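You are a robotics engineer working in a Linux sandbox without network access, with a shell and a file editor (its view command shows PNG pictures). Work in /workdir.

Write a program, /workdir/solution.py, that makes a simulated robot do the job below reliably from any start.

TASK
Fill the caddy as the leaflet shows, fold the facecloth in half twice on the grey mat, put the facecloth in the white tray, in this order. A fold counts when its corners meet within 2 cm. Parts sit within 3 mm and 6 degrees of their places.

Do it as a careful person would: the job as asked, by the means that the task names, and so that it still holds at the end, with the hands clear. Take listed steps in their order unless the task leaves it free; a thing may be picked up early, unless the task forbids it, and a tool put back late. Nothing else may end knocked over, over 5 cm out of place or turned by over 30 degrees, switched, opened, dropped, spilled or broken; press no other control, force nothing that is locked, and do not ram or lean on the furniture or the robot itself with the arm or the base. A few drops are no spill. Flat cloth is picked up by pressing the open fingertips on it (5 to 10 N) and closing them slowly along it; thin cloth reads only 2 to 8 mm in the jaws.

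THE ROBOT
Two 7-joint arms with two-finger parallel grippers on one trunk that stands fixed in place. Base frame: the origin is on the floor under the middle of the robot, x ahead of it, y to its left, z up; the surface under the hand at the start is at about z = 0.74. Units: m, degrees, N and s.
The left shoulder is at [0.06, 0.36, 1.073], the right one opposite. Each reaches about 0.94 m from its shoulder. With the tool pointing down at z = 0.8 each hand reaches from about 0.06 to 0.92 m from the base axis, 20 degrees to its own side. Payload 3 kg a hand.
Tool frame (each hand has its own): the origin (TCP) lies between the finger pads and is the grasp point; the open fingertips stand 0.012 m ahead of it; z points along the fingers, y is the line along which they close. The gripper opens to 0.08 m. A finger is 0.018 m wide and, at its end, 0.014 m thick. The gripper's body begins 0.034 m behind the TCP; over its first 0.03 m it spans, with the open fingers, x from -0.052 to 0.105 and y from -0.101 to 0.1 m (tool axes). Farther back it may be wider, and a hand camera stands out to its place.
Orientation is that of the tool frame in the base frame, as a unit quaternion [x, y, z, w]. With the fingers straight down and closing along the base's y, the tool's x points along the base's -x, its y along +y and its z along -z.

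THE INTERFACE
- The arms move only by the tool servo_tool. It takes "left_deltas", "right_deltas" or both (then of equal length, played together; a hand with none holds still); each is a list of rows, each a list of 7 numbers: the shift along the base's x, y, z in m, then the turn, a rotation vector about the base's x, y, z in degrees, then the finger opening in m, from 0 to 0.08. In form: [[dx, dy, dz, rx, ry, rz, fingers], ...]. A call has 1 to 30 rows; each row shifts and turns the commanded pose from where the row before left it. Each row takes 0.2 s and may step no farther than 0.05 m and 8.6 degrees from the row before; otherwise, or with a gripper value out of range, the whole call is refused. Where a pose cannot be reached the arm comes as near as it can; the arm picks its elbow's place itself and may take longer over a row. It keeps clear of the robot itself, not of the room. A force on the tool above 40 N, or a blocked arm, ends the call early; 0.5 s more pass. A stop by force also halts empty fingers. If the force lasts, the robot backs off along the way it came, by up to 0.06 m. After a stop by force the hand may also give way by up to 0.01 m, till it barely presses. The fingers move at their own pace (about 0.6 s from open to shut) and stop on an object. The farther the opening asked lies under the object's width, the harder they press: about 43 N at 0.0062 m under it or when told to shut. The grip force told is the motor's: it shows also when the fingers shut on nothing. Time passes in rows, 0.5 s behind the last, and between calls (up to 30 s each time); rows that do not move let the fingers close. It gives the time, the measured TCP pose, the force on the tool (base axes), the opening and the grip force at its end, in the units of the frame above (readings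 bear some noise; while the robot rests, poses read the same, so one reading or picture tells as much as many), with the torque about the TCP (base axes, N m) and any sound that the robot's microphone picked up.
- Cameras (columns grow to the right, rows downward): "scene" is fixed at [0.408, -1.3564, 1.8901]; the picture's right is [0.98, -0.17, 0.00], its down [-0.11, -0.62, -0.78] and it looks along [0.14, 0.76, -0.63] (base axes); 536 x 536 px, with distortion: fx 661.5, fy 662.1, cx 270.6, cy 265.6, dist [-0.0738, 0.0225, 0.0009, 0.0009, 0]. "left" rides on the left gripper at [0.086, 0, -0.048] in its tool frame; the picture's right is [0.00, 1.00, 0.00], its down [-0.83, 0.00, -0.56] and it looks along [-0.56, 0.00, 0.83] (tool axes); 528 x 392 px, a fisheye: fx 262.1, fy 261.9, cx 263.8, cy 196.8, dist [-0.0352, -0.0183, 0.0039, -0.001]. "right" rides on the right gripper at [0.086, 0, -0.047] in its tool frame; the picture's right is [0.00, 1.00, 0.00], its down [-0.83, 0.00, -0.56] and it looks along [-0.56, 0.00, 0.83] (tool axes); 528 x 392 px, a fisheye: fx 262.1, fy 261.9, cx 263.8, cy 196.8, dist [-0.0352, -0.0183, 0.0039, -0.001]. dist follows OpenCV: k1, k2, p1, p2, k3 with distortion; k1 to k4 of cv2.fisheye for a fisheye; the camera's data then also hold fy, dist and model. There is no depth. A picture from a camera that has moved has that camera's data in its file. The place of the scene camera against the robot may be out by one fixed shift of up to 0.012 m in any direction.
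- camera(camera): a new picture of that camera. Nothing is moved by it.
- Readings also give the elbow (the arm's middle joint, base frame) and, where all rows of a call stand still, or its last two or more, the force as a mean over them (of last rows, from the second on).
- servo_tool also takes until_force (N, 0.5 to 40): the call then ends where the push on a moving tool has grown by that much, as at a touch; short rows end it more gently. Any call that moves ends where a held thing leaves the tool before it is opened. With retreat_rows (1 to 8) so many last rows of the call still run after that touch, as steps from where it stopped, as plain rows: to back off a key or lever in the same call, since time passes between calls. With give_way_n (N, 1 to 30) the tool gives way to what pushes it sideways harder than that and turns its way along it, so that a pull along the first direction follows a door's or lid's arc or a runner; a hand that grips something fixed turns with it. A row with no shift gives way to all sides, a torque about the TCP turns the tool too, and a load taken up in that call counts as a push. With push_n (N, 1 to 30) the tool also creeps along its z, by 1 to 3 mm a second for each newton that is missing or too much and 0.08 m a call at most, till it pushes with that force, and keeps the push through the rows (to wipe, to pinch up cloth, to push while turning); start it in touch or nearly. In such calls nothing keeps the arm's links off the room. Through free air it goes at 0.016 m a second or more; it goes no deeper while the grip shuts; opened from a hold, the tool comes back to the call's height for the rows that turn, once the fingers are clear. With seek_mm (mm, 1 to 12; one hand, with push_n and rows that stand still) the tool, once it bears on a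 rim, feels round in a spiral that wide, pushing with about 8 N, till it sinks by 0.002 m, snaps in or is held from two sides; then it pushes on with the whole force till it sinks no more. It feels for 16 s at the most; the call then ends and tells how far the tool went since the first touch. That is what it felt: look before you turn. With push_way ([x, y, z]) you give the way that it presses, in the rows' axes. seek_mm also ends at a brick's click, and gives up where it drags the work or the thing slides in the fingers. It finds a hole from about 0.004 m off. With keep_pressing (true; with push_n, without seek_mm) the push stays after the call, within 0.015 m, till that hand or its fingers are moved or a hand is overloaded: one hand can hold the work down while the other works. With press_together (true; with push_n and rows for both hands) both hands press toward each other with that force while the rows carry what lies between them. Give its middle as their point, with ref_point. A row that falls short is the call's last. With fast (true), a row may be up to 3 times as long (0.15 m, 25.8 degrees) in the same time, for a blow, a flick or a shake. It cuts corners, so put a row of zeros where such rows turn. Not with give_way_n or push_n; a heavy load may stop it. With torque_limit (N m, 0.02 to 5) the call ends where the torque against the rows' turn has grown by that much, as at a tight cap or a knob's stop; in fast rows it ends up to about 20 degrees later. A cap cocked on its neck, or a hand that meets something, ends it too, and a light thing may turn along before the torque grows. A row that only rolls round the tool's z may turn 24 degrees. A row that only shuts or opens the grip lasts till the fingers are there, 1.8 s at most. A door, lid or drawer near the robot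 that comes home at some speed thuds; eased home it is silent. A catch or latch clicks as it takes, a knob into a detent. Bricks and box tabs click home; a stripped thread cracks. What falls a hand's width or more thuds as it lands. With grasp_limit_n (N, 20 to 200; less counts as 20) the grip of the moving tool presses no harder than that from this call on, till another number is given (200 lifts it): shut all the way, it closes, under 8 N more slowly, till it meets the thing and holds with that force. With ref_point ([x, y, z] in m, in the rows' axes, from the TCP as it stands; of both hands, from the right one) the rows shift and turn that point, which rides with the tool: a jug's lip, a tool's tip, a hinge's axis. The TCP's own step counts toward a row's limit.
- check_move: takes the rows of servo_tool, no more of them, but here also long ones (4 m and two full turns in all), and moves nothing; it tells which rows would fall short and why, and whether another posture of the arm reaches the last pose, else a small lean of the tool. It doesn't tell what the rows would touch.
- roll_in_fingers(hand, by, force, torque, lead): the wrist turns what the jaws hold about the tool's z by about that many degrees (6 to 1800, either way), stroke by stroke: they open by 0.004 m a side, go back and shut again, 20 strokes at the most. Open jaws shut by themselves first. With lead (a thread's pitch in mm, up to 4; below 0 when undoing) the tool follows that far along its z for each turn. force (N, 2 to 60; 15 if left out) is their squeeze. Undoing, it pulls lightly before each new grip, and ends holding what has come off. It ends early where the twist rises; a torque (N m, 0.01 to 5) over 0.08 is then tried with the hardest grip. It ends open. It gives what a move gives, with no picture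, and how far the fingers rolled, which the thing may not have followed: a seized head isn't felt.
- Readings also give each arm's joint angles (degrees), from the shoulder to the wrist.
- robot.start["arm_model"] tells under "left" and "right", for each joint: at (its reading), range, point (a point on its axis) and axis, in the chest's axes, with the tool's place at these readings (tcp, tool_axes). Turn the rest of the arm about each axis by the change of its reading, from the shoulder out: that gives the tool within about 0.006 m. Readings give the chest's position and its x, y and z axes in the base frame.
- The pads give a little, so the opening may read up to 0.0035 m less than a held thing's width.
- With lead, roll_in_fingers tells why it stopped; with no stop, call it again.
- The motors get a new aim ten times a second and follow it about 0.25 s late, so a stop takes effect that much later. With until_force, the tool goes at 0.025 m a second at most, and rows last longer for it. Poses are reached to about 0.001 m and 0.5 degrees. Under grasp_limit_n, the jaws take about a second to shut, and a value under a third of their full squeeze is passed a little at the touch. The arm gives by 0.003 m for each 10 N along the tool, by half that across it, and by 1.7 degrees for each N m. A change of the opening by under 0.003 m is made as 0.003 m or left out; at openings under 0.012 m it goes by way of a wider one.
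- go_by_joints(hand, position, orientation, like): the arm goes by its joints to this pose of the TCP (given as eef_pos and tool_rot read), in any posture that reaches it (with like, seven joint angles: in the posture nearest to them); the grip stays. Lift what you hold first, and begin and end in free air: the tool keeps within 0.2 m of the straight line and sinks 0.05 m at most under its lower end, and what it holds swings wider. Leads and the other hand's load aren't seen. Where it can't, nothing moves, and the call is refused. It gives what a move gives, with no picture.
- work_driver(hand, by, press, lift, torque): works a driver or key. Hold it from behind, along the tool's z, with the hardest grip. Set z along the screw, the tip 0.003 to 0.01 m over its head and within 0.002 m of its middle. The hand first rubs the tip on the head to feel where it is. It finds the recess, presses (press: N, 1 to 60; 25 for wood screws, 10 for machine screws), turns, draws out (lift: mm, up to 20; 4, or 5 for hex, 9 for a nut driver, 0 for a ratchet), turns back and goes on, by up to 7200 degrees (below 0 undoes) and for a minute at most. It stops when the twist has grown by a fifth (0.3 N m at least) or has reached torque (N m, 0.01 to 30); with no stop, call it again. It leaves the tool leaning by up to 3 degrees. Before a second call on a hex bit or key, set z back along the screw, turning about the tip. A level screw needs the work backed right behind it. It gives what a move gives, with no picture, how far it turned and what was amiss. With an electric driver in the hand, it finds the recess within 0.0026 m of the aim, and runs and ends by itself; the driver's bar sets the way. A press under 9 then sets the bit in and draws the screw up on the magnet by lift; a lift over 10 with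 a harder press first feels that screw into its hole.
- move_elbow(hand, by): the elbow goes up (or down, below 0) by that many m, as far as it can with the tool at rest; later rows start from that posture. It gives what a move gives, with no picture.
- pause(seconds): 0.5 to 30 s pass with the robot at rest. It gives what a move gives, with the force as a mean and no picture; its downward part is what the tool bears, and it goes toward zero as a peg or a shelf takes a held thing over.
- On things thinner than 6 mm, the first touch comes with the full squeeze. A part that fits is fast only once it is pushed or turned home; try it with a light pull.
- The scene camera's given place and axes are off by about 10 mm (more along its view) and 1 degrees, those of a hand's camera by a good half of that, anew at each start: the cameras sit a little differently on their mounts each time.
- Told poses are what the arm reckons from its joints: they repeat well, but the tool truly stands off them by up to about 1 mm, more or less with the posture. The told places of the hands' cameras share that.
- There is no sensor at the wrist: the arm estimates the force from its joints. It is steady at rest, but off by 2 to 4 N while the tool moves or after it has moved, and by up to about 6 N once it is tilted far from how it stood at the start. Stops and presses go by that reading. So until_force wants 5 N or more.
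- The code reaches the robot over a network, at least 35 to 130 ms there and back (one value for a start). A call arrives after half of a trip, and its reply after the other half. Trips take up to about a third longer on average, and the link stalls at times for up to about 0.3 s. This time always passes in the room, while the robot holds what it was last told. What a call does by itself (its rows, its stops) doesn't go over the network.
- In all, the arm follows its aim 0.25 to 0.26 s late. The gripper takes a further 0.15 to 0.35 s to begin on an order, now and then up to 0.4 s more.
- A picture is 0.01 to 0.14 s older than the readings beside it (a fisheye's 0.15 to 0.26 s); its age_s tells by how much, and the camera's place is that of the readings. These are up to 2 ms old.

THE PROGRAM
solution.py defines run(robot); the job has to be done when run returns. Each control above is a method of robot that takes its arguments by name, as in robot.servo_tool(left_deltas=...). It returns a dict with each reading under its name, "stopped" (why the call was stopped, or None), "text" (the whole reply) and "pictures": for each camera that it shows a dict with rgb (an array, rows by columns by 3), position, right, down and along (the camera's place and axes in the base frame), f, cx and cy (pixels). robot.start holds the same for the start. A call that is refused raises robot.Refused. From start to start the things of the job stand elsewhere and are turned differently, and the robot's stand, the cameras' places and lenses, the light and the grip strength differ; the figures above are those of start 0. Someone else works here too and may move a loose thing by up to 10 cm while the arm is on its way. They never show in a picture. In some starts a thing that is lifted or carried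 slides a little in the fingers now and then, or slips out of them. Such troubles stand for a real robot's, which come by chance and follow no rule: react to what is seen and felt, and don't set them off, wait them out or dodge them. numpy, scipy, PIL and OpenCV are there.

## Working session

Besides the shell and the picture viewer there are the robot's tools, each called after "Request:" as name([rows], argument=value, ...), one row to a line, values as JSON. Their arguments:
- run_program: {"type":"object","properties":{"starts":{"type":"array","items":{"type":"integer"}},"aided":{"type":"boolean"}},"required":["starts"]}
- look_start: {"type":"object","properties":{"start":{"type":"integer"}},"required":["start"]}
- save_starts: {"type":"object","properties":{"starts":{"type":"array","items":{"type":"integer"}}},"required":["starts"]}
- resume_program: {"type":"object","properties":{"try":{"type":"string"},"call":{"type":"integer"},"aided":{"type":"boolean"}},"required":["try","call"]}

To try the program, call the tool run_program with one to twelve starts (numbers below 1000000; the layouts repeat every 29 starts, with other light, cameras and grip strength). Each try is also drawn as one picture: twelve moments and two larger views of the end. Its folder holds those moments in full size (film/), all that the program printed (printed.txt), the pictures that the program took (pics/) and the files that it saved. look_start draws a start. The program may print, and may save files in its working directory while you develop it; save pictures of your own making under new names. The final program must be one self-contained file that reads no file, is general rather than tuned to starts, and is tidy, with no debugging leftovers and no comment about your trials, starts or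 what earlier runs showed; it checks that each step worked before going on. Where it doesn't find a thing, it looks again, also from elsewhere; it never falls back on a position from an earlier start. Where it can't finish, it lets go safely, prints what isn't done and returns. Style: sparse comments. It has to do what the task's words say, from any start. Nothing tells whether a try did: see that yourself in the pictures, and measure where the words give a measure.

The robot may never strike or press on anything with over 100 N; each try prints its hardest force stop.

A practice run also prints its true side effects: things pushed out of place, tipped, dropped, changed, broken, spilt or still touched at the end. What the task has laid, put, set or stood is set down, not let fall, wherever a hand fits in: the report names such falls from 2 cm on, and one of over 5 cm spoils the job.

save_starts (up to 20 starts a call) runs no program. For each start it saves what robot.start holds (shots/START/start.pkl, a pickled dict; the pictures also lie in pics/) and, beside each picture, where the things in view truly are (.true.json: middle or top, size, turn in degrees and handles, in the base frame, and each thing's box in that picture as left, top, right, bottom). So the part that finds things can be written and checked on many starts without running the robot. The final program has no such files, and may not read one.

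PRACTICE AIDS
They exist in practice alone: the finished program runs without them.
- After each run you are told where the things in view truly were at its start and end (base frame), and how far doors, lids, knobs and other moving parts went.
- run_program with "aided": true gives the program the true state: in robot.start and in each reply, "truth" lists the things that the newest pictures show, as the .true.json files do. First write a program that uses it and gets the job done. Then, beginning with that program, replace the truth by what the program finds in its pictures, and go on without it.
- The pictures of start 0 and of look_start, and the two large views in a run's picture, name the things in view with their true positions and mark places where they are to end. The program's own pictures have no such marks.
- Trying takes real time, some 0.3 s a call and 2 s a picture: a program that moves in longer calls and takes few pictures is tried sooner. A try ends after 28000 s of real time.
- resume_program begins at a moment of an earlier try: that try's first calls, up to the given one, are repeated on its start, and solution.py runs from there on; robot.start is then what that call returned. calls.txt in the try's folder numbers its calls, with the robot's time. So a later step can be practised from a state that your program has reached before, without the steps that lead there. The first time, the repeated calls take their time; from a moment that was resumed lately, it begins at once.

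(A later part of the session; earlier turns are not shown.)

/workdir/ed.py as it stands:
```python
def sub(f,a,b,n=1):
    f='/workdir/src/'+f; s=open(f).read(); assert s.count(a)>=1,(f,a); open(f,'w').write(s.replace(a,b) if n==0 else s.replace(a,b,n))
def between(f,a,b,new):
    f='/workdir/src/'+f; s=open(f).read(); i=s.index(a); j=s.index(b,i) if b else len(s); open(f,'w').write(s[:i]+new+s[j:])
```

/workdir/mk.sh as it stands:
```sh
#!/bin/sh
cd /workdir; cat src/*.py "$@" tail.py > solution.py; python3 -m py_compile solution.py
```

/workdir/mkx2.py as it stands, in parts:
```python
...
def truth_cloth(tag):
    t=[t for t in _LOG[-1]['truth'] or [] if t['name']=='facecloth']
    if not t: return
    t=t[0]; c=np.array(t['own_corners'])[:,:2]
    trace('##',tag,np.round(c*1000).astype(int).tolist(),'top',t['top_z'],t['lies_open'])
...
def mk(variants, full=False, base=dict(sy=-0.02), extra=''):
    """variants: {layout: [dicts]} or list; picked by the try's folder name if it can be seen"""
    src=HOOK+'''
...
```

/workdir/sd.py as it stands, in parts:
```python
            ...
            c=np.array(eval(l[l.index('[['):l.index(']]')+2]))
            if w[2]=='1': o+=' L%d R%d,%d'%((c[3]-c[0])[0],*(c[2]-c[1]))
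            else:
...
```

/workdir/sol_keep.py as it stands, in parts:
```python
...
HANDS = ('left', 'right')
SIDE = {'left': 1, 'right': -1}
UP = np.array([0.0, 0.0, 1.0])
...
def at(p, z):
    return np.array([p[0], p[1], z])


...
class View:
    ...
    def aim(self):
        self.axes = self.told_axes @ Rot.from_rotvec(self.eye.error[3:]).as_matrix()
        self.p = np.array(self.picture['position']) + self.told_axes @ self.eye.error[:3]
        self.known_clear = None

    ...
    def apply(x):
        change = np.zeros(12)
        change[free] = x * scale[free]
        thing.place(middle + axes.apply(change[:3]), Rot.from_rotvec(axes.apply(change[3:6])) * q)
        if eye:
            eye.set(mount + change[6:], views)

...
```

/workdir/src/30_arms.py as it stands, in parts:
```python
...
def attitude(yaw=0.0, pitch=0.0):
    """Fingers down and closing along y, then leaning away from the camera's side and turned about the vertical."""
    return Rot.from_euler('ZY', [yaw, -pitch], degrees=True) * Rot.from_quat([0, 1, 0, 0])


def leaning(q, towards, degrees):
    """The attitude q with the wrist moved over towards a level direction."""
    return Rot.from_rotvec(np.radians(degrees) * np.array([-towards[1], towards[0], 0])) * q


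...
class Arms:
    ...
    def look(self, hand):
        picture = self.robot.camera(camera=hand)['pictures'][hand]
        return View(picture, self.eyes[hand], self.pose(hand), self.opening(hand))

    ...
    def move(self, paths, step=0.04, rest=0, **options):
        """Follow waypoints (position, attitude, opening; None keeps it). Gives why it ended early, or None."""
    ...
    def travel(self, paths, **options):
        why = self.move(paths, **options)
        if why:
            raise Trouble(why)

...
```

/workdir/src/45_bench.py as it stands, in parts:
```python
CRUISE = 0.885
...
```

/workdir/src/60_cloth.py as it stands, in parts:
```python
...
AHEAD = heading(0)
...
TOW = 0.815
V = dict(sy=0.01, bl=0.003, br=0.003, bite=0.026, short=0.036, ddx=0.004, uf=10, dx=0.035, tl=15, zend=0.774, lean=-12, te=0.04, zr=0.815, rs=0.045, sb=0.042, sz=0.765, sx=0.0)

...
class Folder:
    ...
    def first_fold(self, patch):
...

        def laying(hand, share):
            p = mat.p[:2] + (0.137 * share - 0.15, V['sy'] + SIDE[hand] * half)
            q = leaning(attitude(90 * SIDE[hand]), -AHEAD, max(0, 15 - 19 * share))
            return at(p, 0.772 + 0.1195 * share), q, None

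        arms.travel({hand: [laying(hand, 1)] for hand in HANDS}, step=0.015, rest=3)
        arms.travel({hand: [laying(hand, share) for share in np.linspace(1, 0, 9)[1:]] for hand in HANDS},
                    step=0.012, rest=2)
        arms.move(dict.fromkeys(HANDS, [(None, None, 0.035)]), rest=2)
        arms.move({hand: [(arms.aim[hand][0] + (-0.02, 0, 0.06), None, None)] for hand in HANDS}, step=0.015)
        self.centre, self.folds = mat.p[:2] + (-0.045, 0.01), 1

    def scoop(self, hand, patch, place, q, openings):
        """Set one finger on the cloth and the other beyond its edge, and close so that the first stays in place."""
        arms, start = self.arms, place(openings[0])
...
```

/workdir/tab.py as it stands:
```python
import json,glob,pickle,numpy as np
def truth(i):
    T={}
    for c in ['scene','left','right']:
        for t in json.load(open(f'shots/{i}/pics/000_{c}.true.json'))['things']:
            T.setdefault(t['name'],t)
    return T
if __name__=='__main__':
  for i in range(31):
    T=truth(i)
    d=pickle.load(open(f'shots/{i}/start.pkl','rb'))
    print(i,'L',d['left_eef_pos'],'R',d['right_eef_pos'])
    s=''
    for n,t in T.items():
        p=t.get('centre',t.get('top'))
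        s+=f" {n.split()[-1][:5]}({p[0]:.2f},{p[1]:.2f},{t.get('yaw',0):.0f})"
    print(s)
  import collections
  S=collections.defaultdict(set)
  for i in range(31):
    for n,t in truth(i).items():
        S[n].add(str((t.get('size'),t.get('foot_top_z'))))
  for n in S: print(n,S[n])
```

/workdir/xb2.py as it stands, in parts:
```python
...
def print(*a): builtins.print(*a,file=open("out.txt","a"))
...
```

```bash
cd /workdir && python3 sd.py 78 81 | cut -c1-330; python3 - <<'E'
from tab import truth
for s in range(29):
    t=truth(s); print(s,t['mat']['top'][:2] if 'mat' in t else [k for k in t],t['tray']['top'][:2],t['tray'].get('turn'),t['caddy'].get('top',t['caddy'].get('middle'))[:2] if 'caddy' in t else '')
E
```

```text
148 bite:.036,short:.051,zr:.845 L2 R13,-2 [c c0 9,-11 c3 -4,20 op7.8 g11] [o c0 11,-5 c3 -11,17 op7.5 g11] ==(7,1)(14,-1)(10,-15) M18 t79
     [c 5 -2 -14|-101 op14.2] [e 4 1 -12|-73] [l 18 -1 -6|-93] ==(16,15)(15,-2)(15,-7) M23 t81
150 bite:.044,short:.059,zr:.845 L2 R10,-3 [c c0 10,-7 c3 -8,24 op8.6 g26] [o c0 12,-2 c3 -12,20 op6.8 g20] ==(5,10)(10,-2)(8,-7) M17 t90
     [c 10 -2 -7|-115 op10.4] [e 8 0 -6|-82] [l 13 -2 -4|-103] ==(5,11)(9,-4)(7,-6) M17 t82
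152 bite:.044,short:.059,sb:.052 L3 R11,-3 [c c0 5,-10 c3 13,1 op11.2 g29] [o c0 6,-9 c3 12,4 op9.9 g27] ==(4,9)(11,-3)(6,-8) M17 t80
     [c 13 -3 -8|-100 op14.3] [e 16 1 -5|-64] [l 20 -3 -5|-97] ==(6,20)(9,-3)(5,-6) M26 t81
154 bite:.048,short:.064,zr:.845 L-1 R13,-3 [c c0 5,-10 c3 13,-3 op10.1 g37] [o c0 8,-9 c3 15,1 op8.8 g32] ==(8,13)(12,-2)(6,-7) M20 t87
     [c 13 -3 -7|-107 op11.5] [e 12 1 -5|-75] [l 30 6 10|-90] ==(18,24)(14,2)(14,6) M30 t82
161 bite:.036,short:.051,sb:.052 L1 R15,-3 [c c0 10,-9 c3 -3,23 op7.9 g14] [o c0 12,-5 c3 -11,18 op7.4 g13] ==(10,7)(16,-2)(13,-12) M19 t78
     [c 8 -3 -13|-104 op13.6] [e 8 0 -10|-70] [l 21 0 -2|-97] ==(18,20)(18,-1)(21,-3) M27 t81
164 bite:.048,short:.064,sb:.052 L4 R13,-3 [c c0 6,-9 c3 13,0 op11.7 g26] [o c0 9,-12 c3 15,-1 op7.8 g25] ==(5,13)(13,-2)(6,-2) M17 t80
     [c 15 -3 -3|-100 op14.3] [e 9 -4 -5|-80] [l 29 -1 8|-97] ==(18,26)(15,-2)(16,6) M31 t84
169 bite:.044,short:.059,sb:.052,zr:.845 L2 R16,-4 [c c0 10,-8 c3 0,25 op8.2 g26] [o c0 13,-3 c3 -12,23 op6.8 g22] ==(10,14)(17,-2)(14,-5) M19 t79
     [c 15 -2 -5|-100 op14.6] [e 12 -1 -6|-72] [l 28 1 4|-98] ==(19,28)(19,0)(20,3) M34 t83
170 bite:.036,short:.051,sz:.761 L0 R15,-3 [c c0 8,-1 c3 6,17 op8.3 g12] [o c0 7,2 c3 -10,15 op7.6 g10] ==(14,7)(15,-3)(12,-9) M16 t77
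     [c 7 -3 -9|-102 op11.0] [e 9 3 -5|-67] [l 27 8 6|-104] ==(17,24)(18,6)(17,4) M29 t82
172 bite:.044,short:.059,sz:.761 L3 R15,-3 [c c0 11,-7 c3 -7,24 op8.8 g23] [o c0 12,-3 c3 -13,20 op7.0 g18] ==(5,20)(14,-2)(10,3) M24 t82
     [c 22 -3 2|-112 op14.3] [e 16 -1 2|-85] [l 47 14 22|-119] ==(20,46)(18,13)(20,21) M50 t84
173 bite:.026,short:.036,zr:.845 L4 R12,-4 [c c0 9,-7 c3 9,2 op4.6 g43] [o c0 12,-7 c3 -3,3 op4.4 g43] ==(5,3)(12,-3)(9,-14) M17 t77
     [c 7 -3 -14|-103 op13.0] [e 3 -2 -13|-70] [l 9 -2 -11|-89] ==(12,7)(12,-4)(10,-12) M20 t81
177 sx:.03 L6 R14,-3 [c c0 8,-18 c3 7,4 op4.2 g42] [o c0 11,-14 c3 -1,2 op4.0 g42] ==(0,8)(14,-2)(7,-11) M20 t87
     [c 9 -2 -11|-102 op13.5] [e 3 3 -9|-56] [l 11 -1 -8|-82] ==(6,8)(16,-5)(11,-11) M19 t83
179 sx:.03,zr:.845 L1 R10,-3 [c c0 6,-15 c3 6,3 op6.9 g10] [o c0 14,-17 c3 -1,3 op4.5 g26] ==(7,14)(10,-3)(7,-9) M23 t91
     [c 14 -2 -8|-104 op14.7] [e 5 3 -6|-44] [l 12 -3 -7|-82] ==(5,10)(8,-5)(6,-10) M19 t81
181 sx:.03,zr:.87,rs:.06 L2 R16,-3 [c c0 9,-16 c3 11,2 op6.3 g17] [o c0 18,-5 c3 2,5 op4.2 g40] ==(6,22)(15,-2)(7,-10) M32 t85
     [c 19 -3 -10|-107 op12.9] [e 8 1 -13|-70] [l 20 -2 -9|-68] ==(2,15)(10,-4)(-1,-9) M24 t84
183 zr:.865,rs:.06 L0 R12,-2 [c c0 6,-15 c3 8,1 op6.5 g10] [o c0 5,-8 c3 -4,3 op4.6 g27] ==(4,1)(12,-3)(7,-12) M14 t82
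     [c 4 -3 -13|-102 op14.4] [e 3 0 -12|-66] [l 11 0 -6|-88] ==(11,8)(13,-2)(10,-8) M16 t82
190 sx:.03,zr:.845 L5 R13,-3 [c c0 7,-16 c3 6,6 op8.0 g19] [o c0 7,-3 c3 -8,3 op5.0 g10] ==(4,26)(12,-2)(9,4) M29 t80
     [c 27 -1 8|-107 op15.7] [e 16 2 6|-61] [l 25 0 6|-81] ==(7,20)(15,-5)(12,2) M26 t81
193 sx:.03,zr:.87,rs:.06 L1 R17,-1 [c c0 5,-15 c3 9,2 op4.5 g37] [o c0 11,-20 c3 3,4 op4.2 g37] ==(11,8)(18,-1)(10,-10) M18 t81
     [c 10 0 -9|-103 op13.4] [e 4 4 -9|-64] [l 2 3 -6|-72] ==(3,1)(16,0)(9,-11) M16 t86
198 zr:.865,rs:.06 L8 R13,-3 [c c0 8,-16 c3 8,4 op6.2 g6] [o c0 7,-12 c3 -5,5 op4.6 g28] ==(3,5)(13,-3)(13,-16) M23 t94
     [c 5 -4 -16|-99 op13.9] [e 5 -1 -14|-69] [l 16 3 -6|-93] ==(11,15)(16,2)(19,-7) M24 t86
199 sx:.03 L4 R13,-2 [c c0 6,-15 c3 8,3 op6.9 g21] [o c0 14,-11 c3 -4,3 op4.3 g42] ==(0,9)(13,-1)(6,-8) M18 t87
     [c 12 -2 -7|-102 op10.2] [e 14 7 2|-57] [l 25 2 4|-94] ==(4,23)(13,-2)(8,1) M27 t88
201 sx:.03,zr:.845 L3 R14,-3 [c c0 13,-16 c3 11,2 op4.6 g38] [o c0 8,-7 c3 2,5 op4.2 g38] ==(7,8)(13,-2)(10,-11) M19 t84
     [c 9 -1 -10|-102 op14.1] [e 7 0 -9|-70] [l 12 -2 -8|-84] ==(11,10)(15,-5)(12,-9) M19 t83
202 sx:.03,zr:.87,rs:.06 L1 R15,-2 [c c0 10,-17 c3 8,4 op6.3 g19] [o c0 14,2 c3 1,4 op4.4 g38] ==(10,5)(16,-2)(9,-14) M19 t80
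     [c 6 -2 -13|-98 op14.3] [e -2 3 -15|-49] [l -7 -4 -17|-51] ==(-11,-7)(2,-3)(-5,-18) M19 t90
0 ['manicure caddy', 'hand mist bottle', 'cotton pad jar', 'buffer block', 'hand balm tub', 'finger bowl', 'cuticle oil dropper', 'scrubbing brush', 'wooden jar lid', 'facecloth', 'grey mat', 'tray', 'white tray'] [0.736, -0.393] None 
1 ['manicure caddy', 'hand mist bottle', 'cotton pad jar', 'buffer block', 'hand balm tub', 'finger bowl', 'cuticle oil dropper', 'scrubbing brush', 'wooden jar lid', 'facecloth', 'grey mat', 'tray', 'white tray'] [0.704, -0.372] None 
2 ['manicure caddy', 'hand mist bottle', 'cotton pad jar', 'buffer block', 'hand balm tub', 'finger bowl', 'cuticle oil dropper', 'scrubbing brush', 'wooden jar lid', 'facecloth', 'grey mat', 'tray', 'white tray'] [0.72, -0.344] None 
3 ['manicure caddy', 'hand mist bottle', 'cotton pad jar', 'buffer block', 'hand balm tub', 'finger bowl', 'cuticle oil dropper', 'scrubbing brush', 'wooden jar lid', 'facecloth', 'grey mat', 'tray'] [0.822, -0.437] None 
4 ['manicure caddy', 'hand mist bottle', 'cotton pad jar', 'buffer block', 'hand balm tub', 'finger bowl', 'cuticle oil dropper', 'scrubbing brush', 'wooden jar lid', 'facecloth', 'grey mat', 'tray', 'white tray'] [0.892, -0.377] None 
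5 ['manicure caddy', 'hand mist bottle', 'cotton pad jar', 'buffer block', 'hand balm tub', 'finger bowl', 'cuticle oil dropper', 'scrubbing brush', 'wooden jar lid', 'facecloth', 'grey mat', 'tray', 'white tray'] [0.77, -0.32] None 
6 ['manicure caddy', 'hand mist bottle', 'cotton pad jar', 'buffer block', 'hand balm tub', 'finger bowl', 'cuticle oil dropper', 'scrubbing brush', 'wooden jar lid', 'facecloth', 'grey mat', 'tray', 'white tray'] [0.763, -0.36] None 
7 ['manicure caddy', 'hand mist bottle', 'cotton pad jar', 'buffer block', 'hand balm tub', 'finger bowl', 'cuticle oil dropper', 'scrubbing brush', 'wooden jar lid', 'facecloth', 'grey mat', 'tray'] [0.84, -0.488] None 
8 ['manicure caddy', 'hand mist bottle', 'cotton pad jar', 'buffer block', 'hand balm tub', 'finger bowl', 'cuticle oil dropper', 'scrubbing brush', 'wooden jar lid', 'facecloth', 'grey mat', 'tray', 'white tray'] [0.823, -0.294] None 
9 ['manicure caddy', 'hand mist bottle', 'cotton pad jar', 'buffer block', 'hand balm tub', 'finger bowl', 'cuticle oil dropper', 'scrubbing brush', 'wooden jar lid', 'facecloth', 'grey mat', 'tray'] [0.739, -0.363] None 
10 ['manicure caddy', 'hand mist bottle', 'cotton pad jar', 'buffer block', 'hand balm tub', 'finger bowl', 'cuticle oil dropper', 'scrubbing brush', 'wooden jar lid', 'facecloth', 'grey mat', 'tray'] [0.761, -0.406] None 
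11 ['manicure caddy', 'hand mist bottle', 'cotton pad jar', 'buffer block', 'hand balm tub', 'finger bowl', 'cuticle oil dropper', 'scrubbing brush', 'wooden jar lid', 'facecloth', 'grey mat', 'tray', 'white tray'] [0.811, -0.295] None 
12 ['manicure caddy', 'hand mist bottle', 'cotton pad jar', 'buffer block', 'hand balm tub', 'finger bowl', 'cuticle oil dropper', 'scrubbing brush', 'wooden jar lid', 'facecloth', 'grey mat', 'tray', 'white tray'] [0.782, -0.425] None 
13 ['manicure caddy', 'hand mist bottle', 'cotton pad jar', 'buffer block', 'hand balm tub', 'finger bowl', 'cuticle oil dropper', 'scrubbing brush', 'wooden jar lid', 'facecloth', 'grey mat', 'tray', 'white tray'] [0.712, -0.355] None 
14 ['manicure caddy', 'hand mist bottle', 'cotton pad jar', 'buffer block', 'hand balm tub', 'finger bowl', 'cuticle oil dropper', 'scrubbing brush', 'wooden jar lid', 'facecloth', 'grey mat', 'tray', 'white tray'] [0.832, -0.497] None 
15 ['manicure caddy', 'hand mist bottle', 'cotton pad jar', 'buffer block', 'hand balm tub', 'finger bowl', 'cuticle oil dropper', 'scrubbing brush', 'wooden jar lid', 'facecloth', 'grey mat', 'tray', 'white tray'] [0.795, -0.416] None 
16 ['manicure caddy', 'hand mist bottle', 'cotton pad jar', 'buffer block', 'hand balm tub', 'finger bowl', 'cuticle oil dropper', 'scrubbing brush', 'wooden jar lid', 'facecloth', 'grey mat', 'tray', 'white tray'] [0.788, -0.383] None 
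17 ['manicure caddy', 'hand mist bottle', 'cotton pad jar', 'buffer block', 'hand balm tub', 'finger bowl', 'cuticle oil dropper', 'scrubbing brush', 'wooden jar lid', 'facecloth', 'grey mat', 'tray', 'white tray'] [0.857, -0.311] None 
18 ['manicure caddy', 'hand mist bottle', 'cotton pad jar', 'buffer block', 'hand balm tub', 'finger bowl', 'cuticle oil dropper', 'scrubbing brush', 'wooden jar lid', 'facecloth', 'grey mat', 'tray', 'white tray'] [0.729, -0.461] None 
19 ['manicure caddy', 'hand mist bottle', 'cotton pad jar', 'buffer block', 'hand balm tub', 'finger bowl', 'cuticle oil dropper', 'scrubbing brush', 'wooden jar lid', 'facecloth', 'grey mat', 'tray'] [0.792, -0.474] None 
20 ['manicure caddy', 'hand mist bottle', 'cotton pad jar', 'buffer block', 'hand balm tub', 'finger bowl', 'cuticle oil dropper', 'scrubbing brush', 'wooden jar lid', 'facecloth', 'grey mat', 'tray'] [0.787, -0.31] None 
21 ['manicure caddy', 'hand mist bottle', 'cotton pad jar', 'buffer block', 'hand balm tub', 'finger bowl', 'cuticle oil dropper', 'scrubbing brush', 'wooden jar lid', 'facecloth', 'grey mat', 'tray', 'white tray'] [0.741, -0.296] None 
22 ['manicure caddy', 'hand mist bottle', 'cotton pad jar', 'buffer block', 'hand balm tub', 'finger bowl', 'cuticle oil dropper', 'scrubbing brush', 'wooden jar lid', 'facecloth', 'grey mat', 'tray'] [0.832, -0.376] None 
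23 ['manicure caddy', 'hand mist bottle', 'cotton pad jar', 'buffer block', 'hand balm tub', 'finger bowl', 'cuticle oil dropper', 'scrubbing brush', 'wooden jar lid', 'facecloth', 'grey mat', 'tray', 'white tray'] [0.809, -0.289] None 
24 ['manicure caddy', 'hand mist bottle', 'cotton pad jar', 'buffer block', 'hand balm tub', 'finger bowl', 'cuticle oil dropper', 'scrubbing brush', 'wooden jar lid', 'facecloth', 'grey mat', 'tray', 'white tray'] [0.709, -0.396] None 
25 ['manicure caddy', 'hand mist bottle', 'cotton pad jar', 'buffer block', 'hand balm tub', 'finger bowl', 'cuticle oil dropper', 'scrubbing brush', 'wooden jar lid', 'facecloth', 'grey mat', 'tray', 'white tray'] [0.731, -0.43] None 
26 ['manicure caddy', 'hand mist bottle', 'cotton pad jar', 'buffer block', 'hand balm tub', 'finger bowl', 'cuticle oil dropper', 'scrubbing brush', 'wooden jar lid', 'facecloth', 'grey mat', 'tray', 'white tray'] [0.817, -0.364] None 
27 ['manicure caddy', 'hand mist bottle', 'cotton pad jar', 'buffer block', 'hand balm tub', 'finger bowl', 'cuticle oil dropper', 'scrubbing brush', 'wooden jar lid', 'facecloth', 'grey mat', 'tray', 'white tray'] [0.816, -0.249] None 
28 ['manicure caddy', 'hand mist bottle', 'cotton pad jar', 'buffer block', 'hand balm tub', 'finger bowl', 'cuticle oil dropper', 'scrubbing brush', 'wooden jar lid', 'facecloth', 'grey mat', 'tray', 'white tray'] [0.788, -0.41] None 
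```

```bash
cd /workdir && python3 - <<'E'
from ed import *
sub('60_cloth.py',"bite=0.026, short=0.036,","ll=15, lr=15, drift=0.0, bite=0.036, short=0.05,")
sub('60_cloth.py',"zr=0.815, rs=0.045, sb=0.042, sz=0.765, sx=0.0)","zr=0.85, rs=0.05, sb=0.042, sz=0.765, sx=0.03)")
between('60_cloth.py',"        def laying(hand, share):","        self.centre, self.folds = mat.p[:2] + (-0.045, 0.01), 1",'''        def laying(hand, share):
            p = mat.p[:2] + (0.137 * share - 0.15, V['sy'] + SIDE[hand] * half + V['drift'] * (0.5 - share))
            q = leaning(attitude(90 * SIDE[hand]), -AHEAD, V['l' + hand[0]] * max(0, 1 - 1.25 * share))
            return at(p, 0.772 + 0.1195 * share), q, None

        arms.travel({hand: [laying(hand, 1)] for hand in HANDS}, step=0.015, rest=3)
        arms.travel({hand: [laying(hand, share) for share in np.linspace(1, 0, 9)[1:]] for hand in HANDS},
                    step=0.012, rest=2)
        arms.look('right')
        truth_cloth(1)
        arms.move(dict.fromkeys(HANDS, [(None, None, 0.03)]), rest=2)
        arms.move({hand: [(arms.aim[hand][0] - arms.aim[hand][1].apply(0.04 * UP) + (-0.01, 0, 0.02), None, None),
                          (at(arms.aim[hand][0] - (0.03, 0, 0), CRUISE), attitude(90 * SIDE[hand]), None)] for hand in HANDS}, step=0.015)
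''')
from mkx2 import mk
mk({206:dict(lr=45),208:dict(lr=60),210:dict(ll=0,lr=45),212:dict(ll=45,lr=45),219:dict(ll=30,lr=60),222:dict(drift=0.025),227:dict(drift=-0.025),228:dict(lr=45),230:dict(lr=35),231:dict(lr=45,drift=0.025)})
E
```

```text
(no output)
```

Request:
run_program(starts=[206,208,210,212,219,222,227,228,230,231], aided=true)

```text
start 206: the program ran to its end; ended at 182 s after 81 calls; force stops 0; side effects: none; picture: runs/082_start206/film.png
truly, at the start (base frame, m): manicure caddy middle [0.776, 0.211, 0.752], turned -96.0 degrees; hand mist bottle middle [0.568, 0.383, 0.783], turned 156.0 degrees; cotton pad jar middle [0.571, 0.227, 0.765], turned 38.0 degrees; buffer block middle [0.747, 0.382, 0.782], turned 96.0 degrees; hand balm tub middle [0.645, 0.261, 0.766], turned 168.0 degrees; finger bowl middle [0.561, 0.314, 0.757], turned -100.0 degrees; cuticle oil dropper middle [0.657, 0.135, 0.775], turned 173.0 degrees; scrubbing brush middle [0.562, 0.109, 0.752], turned -53.0 degrees; wooden jar lid middle [0.581, -0.396, 0.753], turned -5.0 degrees; facecloth middle [0.739, -0.105, 0.743], its own corners [[0.591, 0.05, 0.743], [0.594, -0.252, 0.743], [0.878, -0.254, 0.743], [0.874, 0.047, 0.744]], 100% lying open; grey mat top [0.695, -0.11, 0.74], turned -90.0 degrees; tray top [0.822, -0.437, 0.744], turned -79.0 degrees
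truly, at the end (base frame, m): manicure caddy middle [0.776, 0.211, 0.752], turned -96.0 degrees; hand mist bottle middle [0.568, 0.383, 0.783], turned 156.0 degrees; cotton pad jar middle [0.571, 0.227, 0.765], turned 38.0 degrees; buffer block middle [0.747, 0.382, 0.782], turned 96.0 degrees; hand balm tub middle [0.645, 0.261, 0.766], turned 168.0 degrees; finger bowl middle [0.561, 0.314, 0.757], turned -100.0 degrees; cuticle oil dropper middle [0.657, 0.135, 0.775], turned 173.0 degrees; scrubbing brush middle [0.562, 0.109, 0.752], turned -53.0 degrees; wooden jar lid middle [0.581, -0.396, 0.753], turned -5.0 degrees; facecloth middle [0.817, -0.441, 0.757], its own corners [[0.736, -0.42, 0.773], [0.738, -0.396, 0.747], [0.722, -0.396, 0.75], [0.723, -0.405, 0.756]], 29% lying open; grey mat top [0.695, -0.11, 0.74], turned -90.0 degrees; tray top [0.822, -0.437, 0.744], turned -79.0 degrees; white tray middle [0.822, -0.437, 0.755], turned -79.0 degrees

start 208: the program ran to its end; ended at 191 s after 83 calls; force stops 0; side effects: none; picture: runs/082_start208/film.png
truly, at the start (base frame, m): manicure caddy middle [0.818, 0.366, 0.752], turned -85.0 degrees; hand mist bottle middle [0.643, 0.298, 0.783], turned 116.0 degrees; cotton pad jar middle [0.635, 0.431, 0.765], turned -77.0 degrees; buffer block middle [0.594, 0.527, 0.782], turned -106.0 degrees; hand balm tub middle [0.557, 0.369, 0.766], turned -144.0 degrees; finger bowl middle [0.58, 0.612, 0.757], turned 117.0 degrees; cuticle oil dropper middle [0.561, 0.285, 0.775], turned 55.0 degrees; scrubbing brush middle [0.808, 0.573, 0.752], turned -81.0 degrees; wooden jar lid middle [0.584, -0.189, 0.753], turned -175.0 degrees; facecloth middle [0.741, 0.045,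 0.743], its own corners [[0.599, 0.205, 0.743], [0.59, -0.096, 0.743], [0.873, -0.11, 0.743], [0.882, 0.191, 0.744]], 100% lying open; grey mat top [0.695, 0.04, 0.74], turned -90.0 degrees; tray top [0.77, -0.32, 0.744], turned -68.0 degrees
truly, at the end (base frame, m): manicure caddy middle [0.818, 0.366, 0.752], turned -85.0 degrees; hand mist bottle middle [0.643, 0.298, 0.783], turned 116.0 degrees; cotton pad jar middle [0.635, 0.431, 0.765], turned -77.0 degrees; buffer block middle [0.594, 0.527, 0.782], turned -106.0 degrees; hand balm tub middle [0.557, 0.369, 0.766], turned -144.0 degrees; finger bowl middle [0.58, 0.612, 0.757], turned 117.0 degrees; cuticle oil dropper middle [0.561, 0.285, 0.775], turned 55.0 degrees; scrubbing brush middle [0.808, 0.573, 0.752], turned -81.0 degrees; wooden jar lid middle [0.584, -0.189, 0.753], turned -175.0 degrees; facecloth middle [0.761, -0.318, 0.758], its own corners [[0.675, -0.309, 0.767], [0.677, -0.277, 0.749], [0.667, -0.305, 0.747], [0.663, -0.292, 0.755]], 27% lying open; grey mat top [0.695, 0.04, 0.74], turned -90.0 degrees; tray top [0.77, -0.32, 0.744], turned -68.0 degrees; white tray middle [0.77, -0.32, 0.755], turned -68.0 degrees

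start 210: the program ran to its end; ended at 171 s after 79 calls; force stops 0; side effects: none; picture: runs/082_start210/film.png
truly, at the start (base frame, m): manicure caddy middle [0.803, 0.163, 0.752], turned 81.0 degrees; hand mist bottle middle [0.731, 0.386, 0.783], turned -117.0 degrees; cotton pad jar middle [0.666, 0.211, 0.765], turned 91.0 degrees; buffer block middle [0.659, 0.341, 0.782], turned -15.0 degrees; hand balm tub middle [0.634, 0.101, 0.766], turned 119.0 degrees; finger bowl middle [0.569, 0.308, 0.757], turned 112.0 degrees; cuticle oil dropper middle [0.639, 0.275, 0.775], turned -141.0 degrees; scrubbing brush middle [0.569, 0.164, 0.752], turned -78.0 degrees; wooden jar lid middle [0.664, -0.465, 0.753], turned 122.0 degrees; facecloth middle [0.719, -0.202, 0.743], its own corners [[0.572, -0.046, 0.743], [0.573, -0.347, 0.743], [0.856, -0.352, 0.743], [0.856, -0.051, 0.744]], 100% lying open; grey mat top [0.695, -0.16, 0.74], turned -90.0 degrees; tray top [0.84, -0.488, 0.744], turned -106.0 degrees; white tray middle [0.84, -0.488, 0.755], turned -106.0 degrees
truly, at the end (base frame, m): manicure caddy middle [0.803, 0.163, 0.752], turned 81.0 degrees; hand mist bottle middle [0.731, 0.386, 0.783], turned -117.0 degrees; cotton pad jar middle [0.666, 0.211, 0.765], turned 91.0 degrees; buffer block middle [0.659, 0.341, 0.782], turned -15.0 degrees; hand balm tub middle [0.634, 0.101, 0.766], turned 119.0 degrees; finger bowl middle [0.569, 0.308, 0.757], turned 112.0 degrees; cuticle oil dropper middle [0.639, 0.275, 0.775], turned -141.0 degrees; scrubbing brush middle [0.569, 0.164, 0.752], turned -78.0 degrees; wooden jar lid middle [0.664, -0.465, 0.753], turned 122.0 degrees; facecloth middle [0.836, -0.481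, 0.758], its own corners [[0.778, -0.418, 0.768], [0.797, -0.397, 0.749], [0.773, -0.402, 0.747], [0.777, -0.398, 0.757]], 27% lying open; grey mat top [0.695, -0.16, 0.74], turned -90.0 degrees; tray top [0.84, -0.488, 0.744], turned -106.0 degrees; white tray middle [0.84, -0.488, 0.755], turned -106.0 degrees

start 212: the program ran to its end; ended at 178 s after 79 calls; force stops 0; side effects: none; picture: runs/082_start212/film.png
truly, at the start (base frame, m): manicure caddy middle [0.823, 0.326, 0.752], turned 90.0 degrees; hand mist bottle middle [0.581, 0.398, 0.783], turned 177.0 degrees; cotton pad jar middle [0.674, 0.418, 0.765], turned -111.0 degrees; buffer block middle [0.714, 0.274, 0.782], turned 125.0 degrees; hand balm tub middle [0.787, 0.144, 0.766], turned -58.0 degrees; finger bowl middle [0.676, 0.145, 0.757], turned 105.0 degrees; cuticle oil dropper middle [0.591, 0.186, 0.775], turned -161.0 degrees; scrubbing brush middle [0.592, 0.309, 0.752], turned 111.0 degrees; wooden jar lid middle [0.555, -0.436, 0.753], turned -141.0 degrees; facecloth middle [0.734, -0.079, 0.743], its own corners [[0.598, 0.086, 0.743], [0.578, -0.214, 0.743], [0.861, -0.238, 0.743], [0.88, 0.062, 0.744]], 100% lying open; grey mat top [0.695, -0.06, 0.74], turned -90.0 degrees; tray top [0.739, -0.363, 0.744], turned -74.0 degrees; white tray middle [0.739, -0.363, 0.755], turned -74.0 degrees
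truly, at the end (base frame, m): manicure caddy middle [0.823, 0.326, 0.752], turned 90.0 degrees; hand mist bottle middle [0.581, 0.398, 0.783], turned 177.0 degrees; cotton pad jar middle [0.674, 0.418, 0.765], turned -111.0 degrees; buffer block middle [0.714, 0.274, 0.782], turned 125.0 degrees; hand balm tub middle [0.787, 0.144, 0.766], turned -58.0 degrees; finger bowl middle [0.676, 0.145, 0.757], turned 105.0 degrees; cuticle oil dropper middle [0.591, 0.186, 0.775], turned -161.0 degrees; scrubbing brush middle [0.592, 0.309, 0.752], turned 111.0 degrees; wooden jar lid middle [0.555, -0.436, 0.753], turned -141.0 degrees; facecloth middle [0.729, -0.359, 0.757], its own corners [[0.643, -0.344, 0.767], [0.649, -0.318, 0.747], [0.633, -0.322, 0.75], [0.635, -0.325, 0.758]], 28% lying open; grey mat top [0.695, -0.06, 0.74], turned -90.0 degrees; tray top [0.739, -0.364, 0.744], turned -74.0 degrees; white tray middle [0.739, -0.364, 0.755], turned -74.0 degrees

start 219: the program ran to its end; ended at 172 s after 79 calls; force stops 0; side effects: none; picture: runs/082_start219/film.png
truly, at the start (base frame, m): manicure caddy middle [0.752, 0.221, 0.752], turned 92.0 degrees; hand mist bottle middle [0.841, 0.385, 0.783], turned 78.0 degrees; cotton pad jar middle [0.812, 0.491, 0.765], turned -120.0 degrees; buffer block middle [0.749, 0.4, 0.782], turned 4.0 degrees; hand balm tub middle [0.564, 0.354, 0.766], turned 49.0 degrees; finger bowl middle [0.578, 0.503, 0.757], turned -29.0 degrees; cuticle oil dropper middle [0.62, 0.294, 0.775], turned -128.0 degrees; scrubbing brush middle [0.598, 0.151, 0.752], turned 126.0 degrees; wooden jar lid middle [0.593, -0.416, 0.753], turned -78.0 degrees; facecloth middle [0.707, -0.082, 0.743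], its own corners [[0.543, 0.056, 0.743], [0.579, -0.243, 0.743], [0.861, -0.215, 0.743], [0.826, 0.083, 0.744]], 100% lying open; grey mat top [0.695, -0.06, 0.74], turned -90.0 degrees; tray top [0.788, -0.383, 0.744], turned -72.0 degrees; white tray middle [0.788, -0.383, 0.755], turned -72.0 degrees
truly, at the end (base frame, m): manicure caddy middle [0.752, 0.221, 0.752], turned 92.0 degrees; hand mist bottle middle [0.841, 0.385, 0.783], turned 78.0 degrees; cotton pad jar middle [0.812, 0.491, 0.765], turned -120.0 degrees; buffer block middle [0.749, 0.4, 0.782], turned 4.0 degrees; hand balm tub middle [0.564, 0.354, 0.766], turned 49.0 degrees; finger bowl middle [0.578, 0.503, 0.757], turned -29.0 degrees; cuticle oil dropper middle [0.62, 0.294, 0.775], turned -128.0 degrees; scrubbing brush middle [0.598, 0.151, 0.752], turned 126.0 degrees; wooden jar lid middle [0.593, -0.416, 0.753], turned -78.0 degrees; facecloth middle [0.782, -0.383, 0.758], its own corners [[0.699, -0.358, 0.768], [0.704, -0.344, 0.747], [0.686, -0.35, 0.747], [0.688, -0.34, 0.757]], 27% lying open; grey mat top [0.695, -0.06, 0.74], turned -90.0 degrees; tray top [0.788, -0.383, 0.744], turned -72.0 degrees; white tray middle [0.788, -0.383, 0.755], turned -72.0 degrees

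start 222: the program ran to its end; ended at 177 s after 80 calls; force stops 0; side effects: none; picture: runs/082_start222/film.png
truly, at the start (base frame, m): manicure caddy middle [0.801, 0.151, 0.752], turned -94.0 degrees; hand mist bottle middle [0.829, 0.358, 0.783], turned 142.0 degrees; cotton pad jar middle [0.59, 0.208, 0.765], turned -98.0 degrees; buffer block middle [0.675, 0.191, 0.782], turned -67.0 degrees; hand balm tub middle [0.643, 0.285, 0.766], turned -86.0 degrees; finger bowl middle [0.515, 0.296, 0.757], turned 120.0 degrees; cuticle oil dropper middle [0.714, 0.328, 0.775], turned 121.0 degrees; scrubbing brush middle [0.621, 0.051, 0.752], turned -73.0 degrees; wooden jar lid middle [0.615, -0.397, 0.753], turned 50.0 degrees; facecloth middle [0.713, -0.152, 0.743], its own corners [[0.592, 0.024, 0.743], [0.547, -0.273, 0.743], [0.826, -0.321, 0.743], [0.87, -0.023, 0.744]], 100% lying open; grey mat top [0.695, -0.16, 0.74], turned -90.0 degrees; tray top [0.792, -0.474, 0.744], turned -102.0 degrees; white tray middle [0.792, -0.474, 0.755], turned -102.0 degrees
truly, at the end (base frame, m): manicure caddy middle [0.801, 0.151, 0.752], turned -94.0 degrees; hand mist bottle middle [0.829, 0.358, 0.783], turned 142.0 degrees; cotton pad jar middle [0.59, 0.208, 0.765], turned -98.0 degrees; buffer block middle [0.675, 0.191, 0.782], turned -67.0 degrees; hand balm tub middle [0.643, 0.285, 0.766], turned -86.0 degrees; finger bowl middle [0.515, 0.296, 0.757], turned 120.0 degrees; cuticle oil dropper middle [0.714, 0.328, 0.775], turned 121.0 degrees; scrubbing brush middle [0.621, 0.051, 0.752], turned -72.0 degrees; wooden jar lid middle [0.615, -0.397, 0.753], turned 50.0 degrees; facecloth middle [0.789, -0.475,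 0.758], its own corners [[0.727, -0.406, 0.767], [0.729, -0.407, 0.747], [0.722, -0.404, 0.752], [0.729, -0.393, 0.758]], 26% lying open; grey mat top [0.695, -0.16, 0.74], turned -90.0 degrees; tray top [0.792, -0.474, 0.744], turned -102.0 degrees; white tray middle [0.792, -0.474, 0.755], turned -102.0 degrees

start 227: the program ran to its end; ended at 177 s after 82 calls; force stops 0; side effects: none; picture: runs/082_start227/film.png
truly, at the start (base frame, m): manicure caddy middle [0.789, 0.262, 0.752], turned -85.0 degrees; hand mist bottle middle [0.596, 0.359, 0.783], turned -112.0 degrees; cotton pad jar middle [0.663, 0.27, 0.765], turned -13.0 degrees; buffer block middle [0.675, 0.187, 0.782], turned -11.0 degrees; hand balm tub middle [0.564, 0.215, 0.766], turned -46.0 degrees; finger bowl middle [0.746, 0.45, 0.757], turned -36.0 degrees; cuticle oil dropper middle [0.542, 0.35, 0.775], turned -130.0 degrees; scrubbing brush middle [0.635, 0.107, 0.752], turned 130.0 degrees; wooden jar lid middle [0.54, -0.427, 0.753], turned -79.0 degrees; facecloth middle [0.716, -0.131, 0.743], its own corners [[0.558, 0.013, 0.743], [0.581, -0.287, 0.743], [0.864, -0.271, 0.743], [0.841, 0.029, 0.744]], 100% lying open; grey mat top [0.695, -0.11, 0.74], turned -90.0 degrees; tray top [0.709, -0.396, 0.744], turned -90.0 degrees; white tray middle [0.709, -0.396, 0.755], turned -90.0 degrees
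truly, at the end (base frame, m): manicure caddy middle [0.789, 0.262, 0.752], turned -85.0 degrees; hand mist bottle middle [0.596, 0.359, 0.783], turned -112.0 degrees; cotton pad jar middle [0.663, 0.27, 0.765], turned -13.0 degrees; buffer block middle [0.675, 0.187, 0.782], turned -11.0 degrees; hand balm tub middle [0.564, 0.215, 0.766], turned -46.0 degrees; finger bowl middle [0.746, 0.45, 0.757], turned -36.0 degrees; cuticle oil dropper middle [0.542, 0.35, 0.775], turned -130.0 degrees; scrubbing brush middle [0.635, 0.107, 0.752], turned 130.0 degrees; wooden jar lid middle [0.54, -0.427, 0.753], turned -79.0 degrees; facecloth middle [0.712, -0.391, 0.758], its own corners [[0.649, -0.461, 0.759], [0.663, -0.414, 0.747], [0.641, -0.451, 0.747], [0.637, -0.45, 0.753]], 26% lying open; grey mat top [0.695, -0.11, 0.74], turned -90.0 degrees; tray top [0.709, -0.396, 0.744], turned -90.0 degrees; white tray middle [0.709, -0.396, 0.755], turned -90.0 degrees

start 228: the program ran to its end; ended at 167 s after 79 calls; force stops 0; side effects: none; picture: runs/082_start228/film.png
truly, at the start (base frame, m): manicure caddy middle [0.776, 0.332, 0.752], turned -97.0 degrees; hand mist bottle middle [0.64, 0.391, 0.783], turned 154.0 degrees; cotton pad jar middle [0.832, 0.083, 0.765], turned 73.0 degrees; buffer block middle [0.632, 0.154, 0.782], turned 178.0 degrees; hand balm tub middle [0.56, 0.09, 0.766], turned -67.0 degrees; finger bowl middle [0.567, 0.406, 0.757], turned 118.0 degrees; cuticle oil dropper middle [0.582, 0.29, 0.775], turned 141.0 degrees; scrubbing brush middle [0.586, 0.219, 0.752], turned -179.0 degrees; wooden jar lid middle [0.539, -0.348, 0.753], turned -177.0 degrees; facecloth middle [0.675, -0.118, 0.743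], its own corners [[0.522, 0.032, 0.743], [0.535, -0.269, 0.743], [0.819, -0.262, 0.743], [0.805, 0.038, 0.744]], 100% lying open; grey mat top [0.695, -0.11, 0.74], turned -90.0 degrees; tray top [0.731, -0.43, 0.744], turned -77.0 degrees
truly, at the end (base frame, m): manicure caddy middle [0.776, 0.332, 0.752], turned -97.0 degrees; hand mist bottle middle [0.64, 0.391, 0.783], turned 154.0 degrees; cotton pad jar middle [0.832, 0.083, 0.765], turned 73.0 degrees; buffer block middle [0.632, 0.154, 0.782], turned 178.0 degrees; hand balm tub middle [0.56, 0.09, 0.766], turned -67.0 degrees; finger bowl middle [0.567, 0.406, 0.757], turned 118.0 degrees; cuticle oil dropper middle [0.582, 0.29, 0.775], turned 141.0 degrees; scrubbing brush middle [0.586, 0.219, 0.752], turned -179.0 degrees; wooden jar lid middle [0.539, -0.348, 0.753], turned -177.0 degrees; facecloth middle [0.722, -0.425, 0.758], its own corners [[0.64, -0.402, 0.767], [0.643, -0.373, 0.749], [0.629, -0.397, 0.747], [0.632, -0.381, 0.757]], 26% lying open; grey mat top [0.695, -0.11, 0.74], turned -90.0 degrees; tray top [0.731, -0.43, 0.744], turned -77.0 degrees; white tray middle [0.731, -0.43, 0.755], turned -77.0 degrees

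start 230: the program ran to its end; ended at 189 s after 82 calls; force stops 0; side effects: none; picture: runs/082_start230/film.png
truly, at the start (base frame, m): manicure caddy middle [0.8, 0.335, 0.752], turned 77.0 degrees; hand mist bottle middle [0.633, 0.629, 0.783], turned 39.0 degrees; cotton pad jar middle [0.61, 0.367, 0.765], turned -2.0 degrees; buffer block middle [0.525, 0.371, 0.782], turned -5.0 degrees; hand balm tub middle [0.646, 0.292, 0.766], turned -33.0 degrees; finger bowl middle [0.565, 0.448, 0.757], turned -94.0 degrees; cuticle oil dropper middle [0.561, 0.595, 0.775], turned 171.0 degrees; scrubbing brush middle [0.563, 0.251, 0.752], turned 105.0 degrees; wooden jar lid middle [0.563, -0.192, 0.753], turned -153.0 degrees; facecloth middle [0.696, 0.039, 0.743], its own corners [[0.542, 0.189, 0.743], [0.556, -0.112, 0.743], [0.84, -0.106, 0.743], [0.826, 0.195, 0.744]], 100% lying open; grey mat top [0.695, 0.04, 0.74], turned -90.0 degrees; tray top [0.816, -0.249, 0.744], turned -89.0 degrees; white tray middle [0.816, -0.249, 0.755], turned -89.0 degrees
truly, at the end (base frame, m): manicure caddy middle [0.8, 0.335, 0.752], turned 77.0 degrees; hand mist bottle middle [0.633, 0.629, 0.783], turned 39.0 degrees; cotton pad jar middle [0.61, 0.367, 0.765], turned -2.0 degrees; buffer block middle [0.525, 0.371, 0.782], turned -5.0 degrees; hand balm tub middle [0.646, 0.292, 0.766], turned -33.0 degrees; finger bowl middle [0.565, 0.448, 0.757], turned -94.0 degrees; cuticle oil dropper middle [0.561, 0.595, 0.775], turned 171.0 degrees; scrubbing brush middle [0.563, 0.251, 0.752], turned 105.0 degrees; wooden jar lid middle [0.563, -0.192, 0.753], turned -153.0 degrees; facecloth middle [0.81, -0.251, 0.758], its own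 corners [[0.734, -0.203, 0.768], [0.738, -0.203, 0.747], [0.728, -0.198, 0.752], [0.729, -0.183, 0.756]], 27% lying open; grey mat top [0.695, 0.04, 0.74], turned -90.0 degrees; tray top [0.816, -0.249, 0.744], turned -89.0 degrees; white tray middle [0.816, -0.249, 0.755], turned -89.0 degrees

start 231: the program ran to its end; ended at 224 s after 119 calls; force stops 0; side effects: none; picture: runs/082_start231/film.png
truly, at the start (base frame, m): manicure caddy middle [0.809, 0.347, 0.752], turned -97.0 degrees; hand mist bottle middle [0.559, 0.354, 0.783], turned 108.0 degrees; cotton pad jar middle [0.652, 0.463, 0.765], turned -60.0 degrees; buffer block middle [0.605, 0.222, 0.782], turned 59.0 degrees; hand balm tub middle [0.725, 0.147, 0.766], turned 138.0 degrees; finger bowl middle [0.68, 0.302, 0.757], turned -3.0 degrees; cuticle oil dropper middle [0.569, 0.27, 0.775], turned 73.0 degrees; scrubbing brush middle [0.646, 0.144, 0.752], turned -155.0 degrees; wooden jar lid middle [0.554, -0.277, 0.753], turned -53.0 degrees; facecloth middle [0.714, -0.057, 0.743], its own corners [[0.565, 0.097, 0.743], [0.57, -0.204, 0.743], [0.853, -0.206, 0.743], [0.849, 0.095, 0.744]], 100% lying open; grey mat top [0.695, -0.06, 0.74], turned -90.0 degrees; tray top [0.788, -0.41, 0.744], turned -65.0 degrees; white tray middle [0.788, -0.41, 0.755], turned -65.0 degrees
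truly, at the end (base frame, m): manicure caddy middle [0.809, 0.347, 0.752], turned -97.0 degrees; hand mist bottle middle [0.559, 0.354, 0.783], turned 108.0 degrees; cotton pad jar middle [0.652, 0.463, 0.765], turned -60.0 degrees; buffer block middle [0.605, 0.222, 0.782], turned 59.0 degrees; hand balm tub middle [0.725, 0.147, 0.766], turned 138.0 degrees; finger bowl middle [0.68, 0.302, 0.757], turned -3.0 degrees; cuticle oil dropper middle [0.569, 0.27, 0.775], turned 73.0 degrees; scrubbing brush middle [0.646, 0.144, 0.752], turned -155.0 degrees; wooden jar lid middle [0.554, -0.277, 0.753], turned -53.0 degrees; facecloth middle [0.782, -0.41, 0.758], its own corners [[0.696, -0.403, 0.773], [0.697, -0.378, 0.748], [0.682, -0.387, 0.747], [0.686, -0.382, 0.76]], 28% lying open; grey mat top [0.695, -0.06, 0.74], turned -90.0 degrees; tray top [0.788, -0.41, 0.744], turned -65.0 degrees; white tray middle [0.788, -0.41, 0.755], turned -65.0 degrees
```

```bash
cd /workdir && sed -i "s/o+=' L%d R%d,%d'%((c\[3\]-c\[0\])\[0\],\*(c\[2\]-c\[1\]))/o+=' L%d,%d R%d,%d'%(*(c[3]-c[0]),*(c[2]-c[1]))/" sd.py && python3 sd.py 82 | cut -c1-330
```

```text
206 lr:45 L3,-3 R15,-4 [c c0 5,-14 c3 8,14 op6.6 g17] [o c0 9,-7 c3 -8,11 op4.6 g40] ==(7,25)(15,-3)(13,2) M29 t81
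     [c 29 -3 5|-105 op14.0] [e 19 0 5|-66] [l 26 -1 7|-82] ==(12,21)(14,-7)(17,2) M28 t85
208 lr:60 L3,-3 R14,-2 L3,-3 R14,-2 [c c0 9,-8 c3 -7,21 op8.5 g12] [o c0 13,-4 c3 -14,16 op7.8 g9] ==(7,0)(14,-2)(10,-15) M18 t80
     [c 3 -2 -14|-97 op12.9] [e 8 7 -7|-58] [l 30 24 10|-100] ==(18,26)(23,19)(20,6) M32 t83
210 ll:0,lr:45 L3,-2 R18,-3 [c c0 8,-8 c3 -4,20 op7.5 g19] [o c0 11,-5 c3 -10,16 op6.7 g16] ==(10,7)(19,-2)(15,-8) M19 t80
     [c 10 -2 -7|-104 op11.0] [e 10 4 -3|-72] [l 27 13 8|-99] ==(16,23)(23,8)(20,4) M28 t85
212 ll:45,lr:45 L5,-3 R16,-2 [c c0 7,-8 c3 0,15 op8.1 g14] [o c0 4,-4 c3 -13,11 op7.4 g12] ==(10,3)(16,-2)(15,-7) M17 t77
     [c 9 -2 -7|-102 op12.9] [e 19 6 5|-60] [l 28 1 5|-90] ==(18,20)(16,-4)(16,0) M27 t84
219 ll:30,lr:60 L4,-2 R17,-2 [c c0 6,-11 c3 -4,22 op7.8 g10] [o c0 11,-9 c3 -11,17 op7.7 g9] ==(8,2)(17,-1)(12,-13) M18 t80
     [c 7 0 -10|-103 op14.7] [e 5 2 -10|-66] [l 13 2 -7|-89] ==(10,11)(19,-2)(13,-10) M21 t84
222 drift:.025 L7,-3 R10,-2 L7,-3 R10,-2 [c c0 4,2 c3 -1,17 op7.4 g14] [o c0 2,3 c3 -10,13 op7.0 g13] ==(1,7)(10,-1)(5,-7) M15 t91
     [c 8 -2 -6|-103 op15.0] [e -5 -2 -10|-57] [l -1 -2 -14|-76] ==(2,-1)(7,-3)(1,-14) M14 t80
227 drift:-.025 L1,-3 R14,-4 L1,-3 R15,-4 [c c0 12,-13 c3 13,8 op8.1 g12] [o c0 17,-9 c3 0,14 op7.2 g10] ==(8,5)(14,-3)(9,-8) M14 t87
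     [c 7 -2 -7|-104 op15.0] [e 3 0 -8|-63] [l -6 -16 -19|-78] ==(47,-14)(37,-22)(36,-26) M49 t81
228 lr:45 L8,-4 R18,-2 [c c0 3,-11 c3 -7,20 op7.5 g14] [o c0 8,-12 c3 -13,15 op7.0 g13] ==(4,2)(17,-1)(8,-14) M17 t90
     [c 4 -1 -13|-97 op12.5] [e 7 10 -6|-60] [l 29 22 6|-99] ==(14,26)(22,17)(13,3) M29 t85
230 lr:35 L2,-3 R11,-3 L2,-3 R11,-3 [c c0 6,-14 c3 -7,19 op8.4 g13] [o c0 11,-4 c3 -11,15 op7.6 g11] ==(5,1)(11,-3)(10,-15) M18 t78
     [c 3 -3 -15|-95 op14.6] [e -9 -1 -20|-55] [l 1 -4 -19|-72] ==(4,-1)(9,-7)(6,-21) M22 t80
231 lr:45,drift:.025 L5,-2 R19,-2 [c c0 1,-14 c3 10,13 op6.8 g22] [o c0 9,-13 c3 -2,13 op5.0 g44] ==(11,17)(18,0)(11,1) M20 t78
     [c 22 0 2|-110 op12.7] [e 16 5 1|-64] [l 23 3 -1|-91] ==(15,20)(17,-1)(11,-3) M25 t82
```

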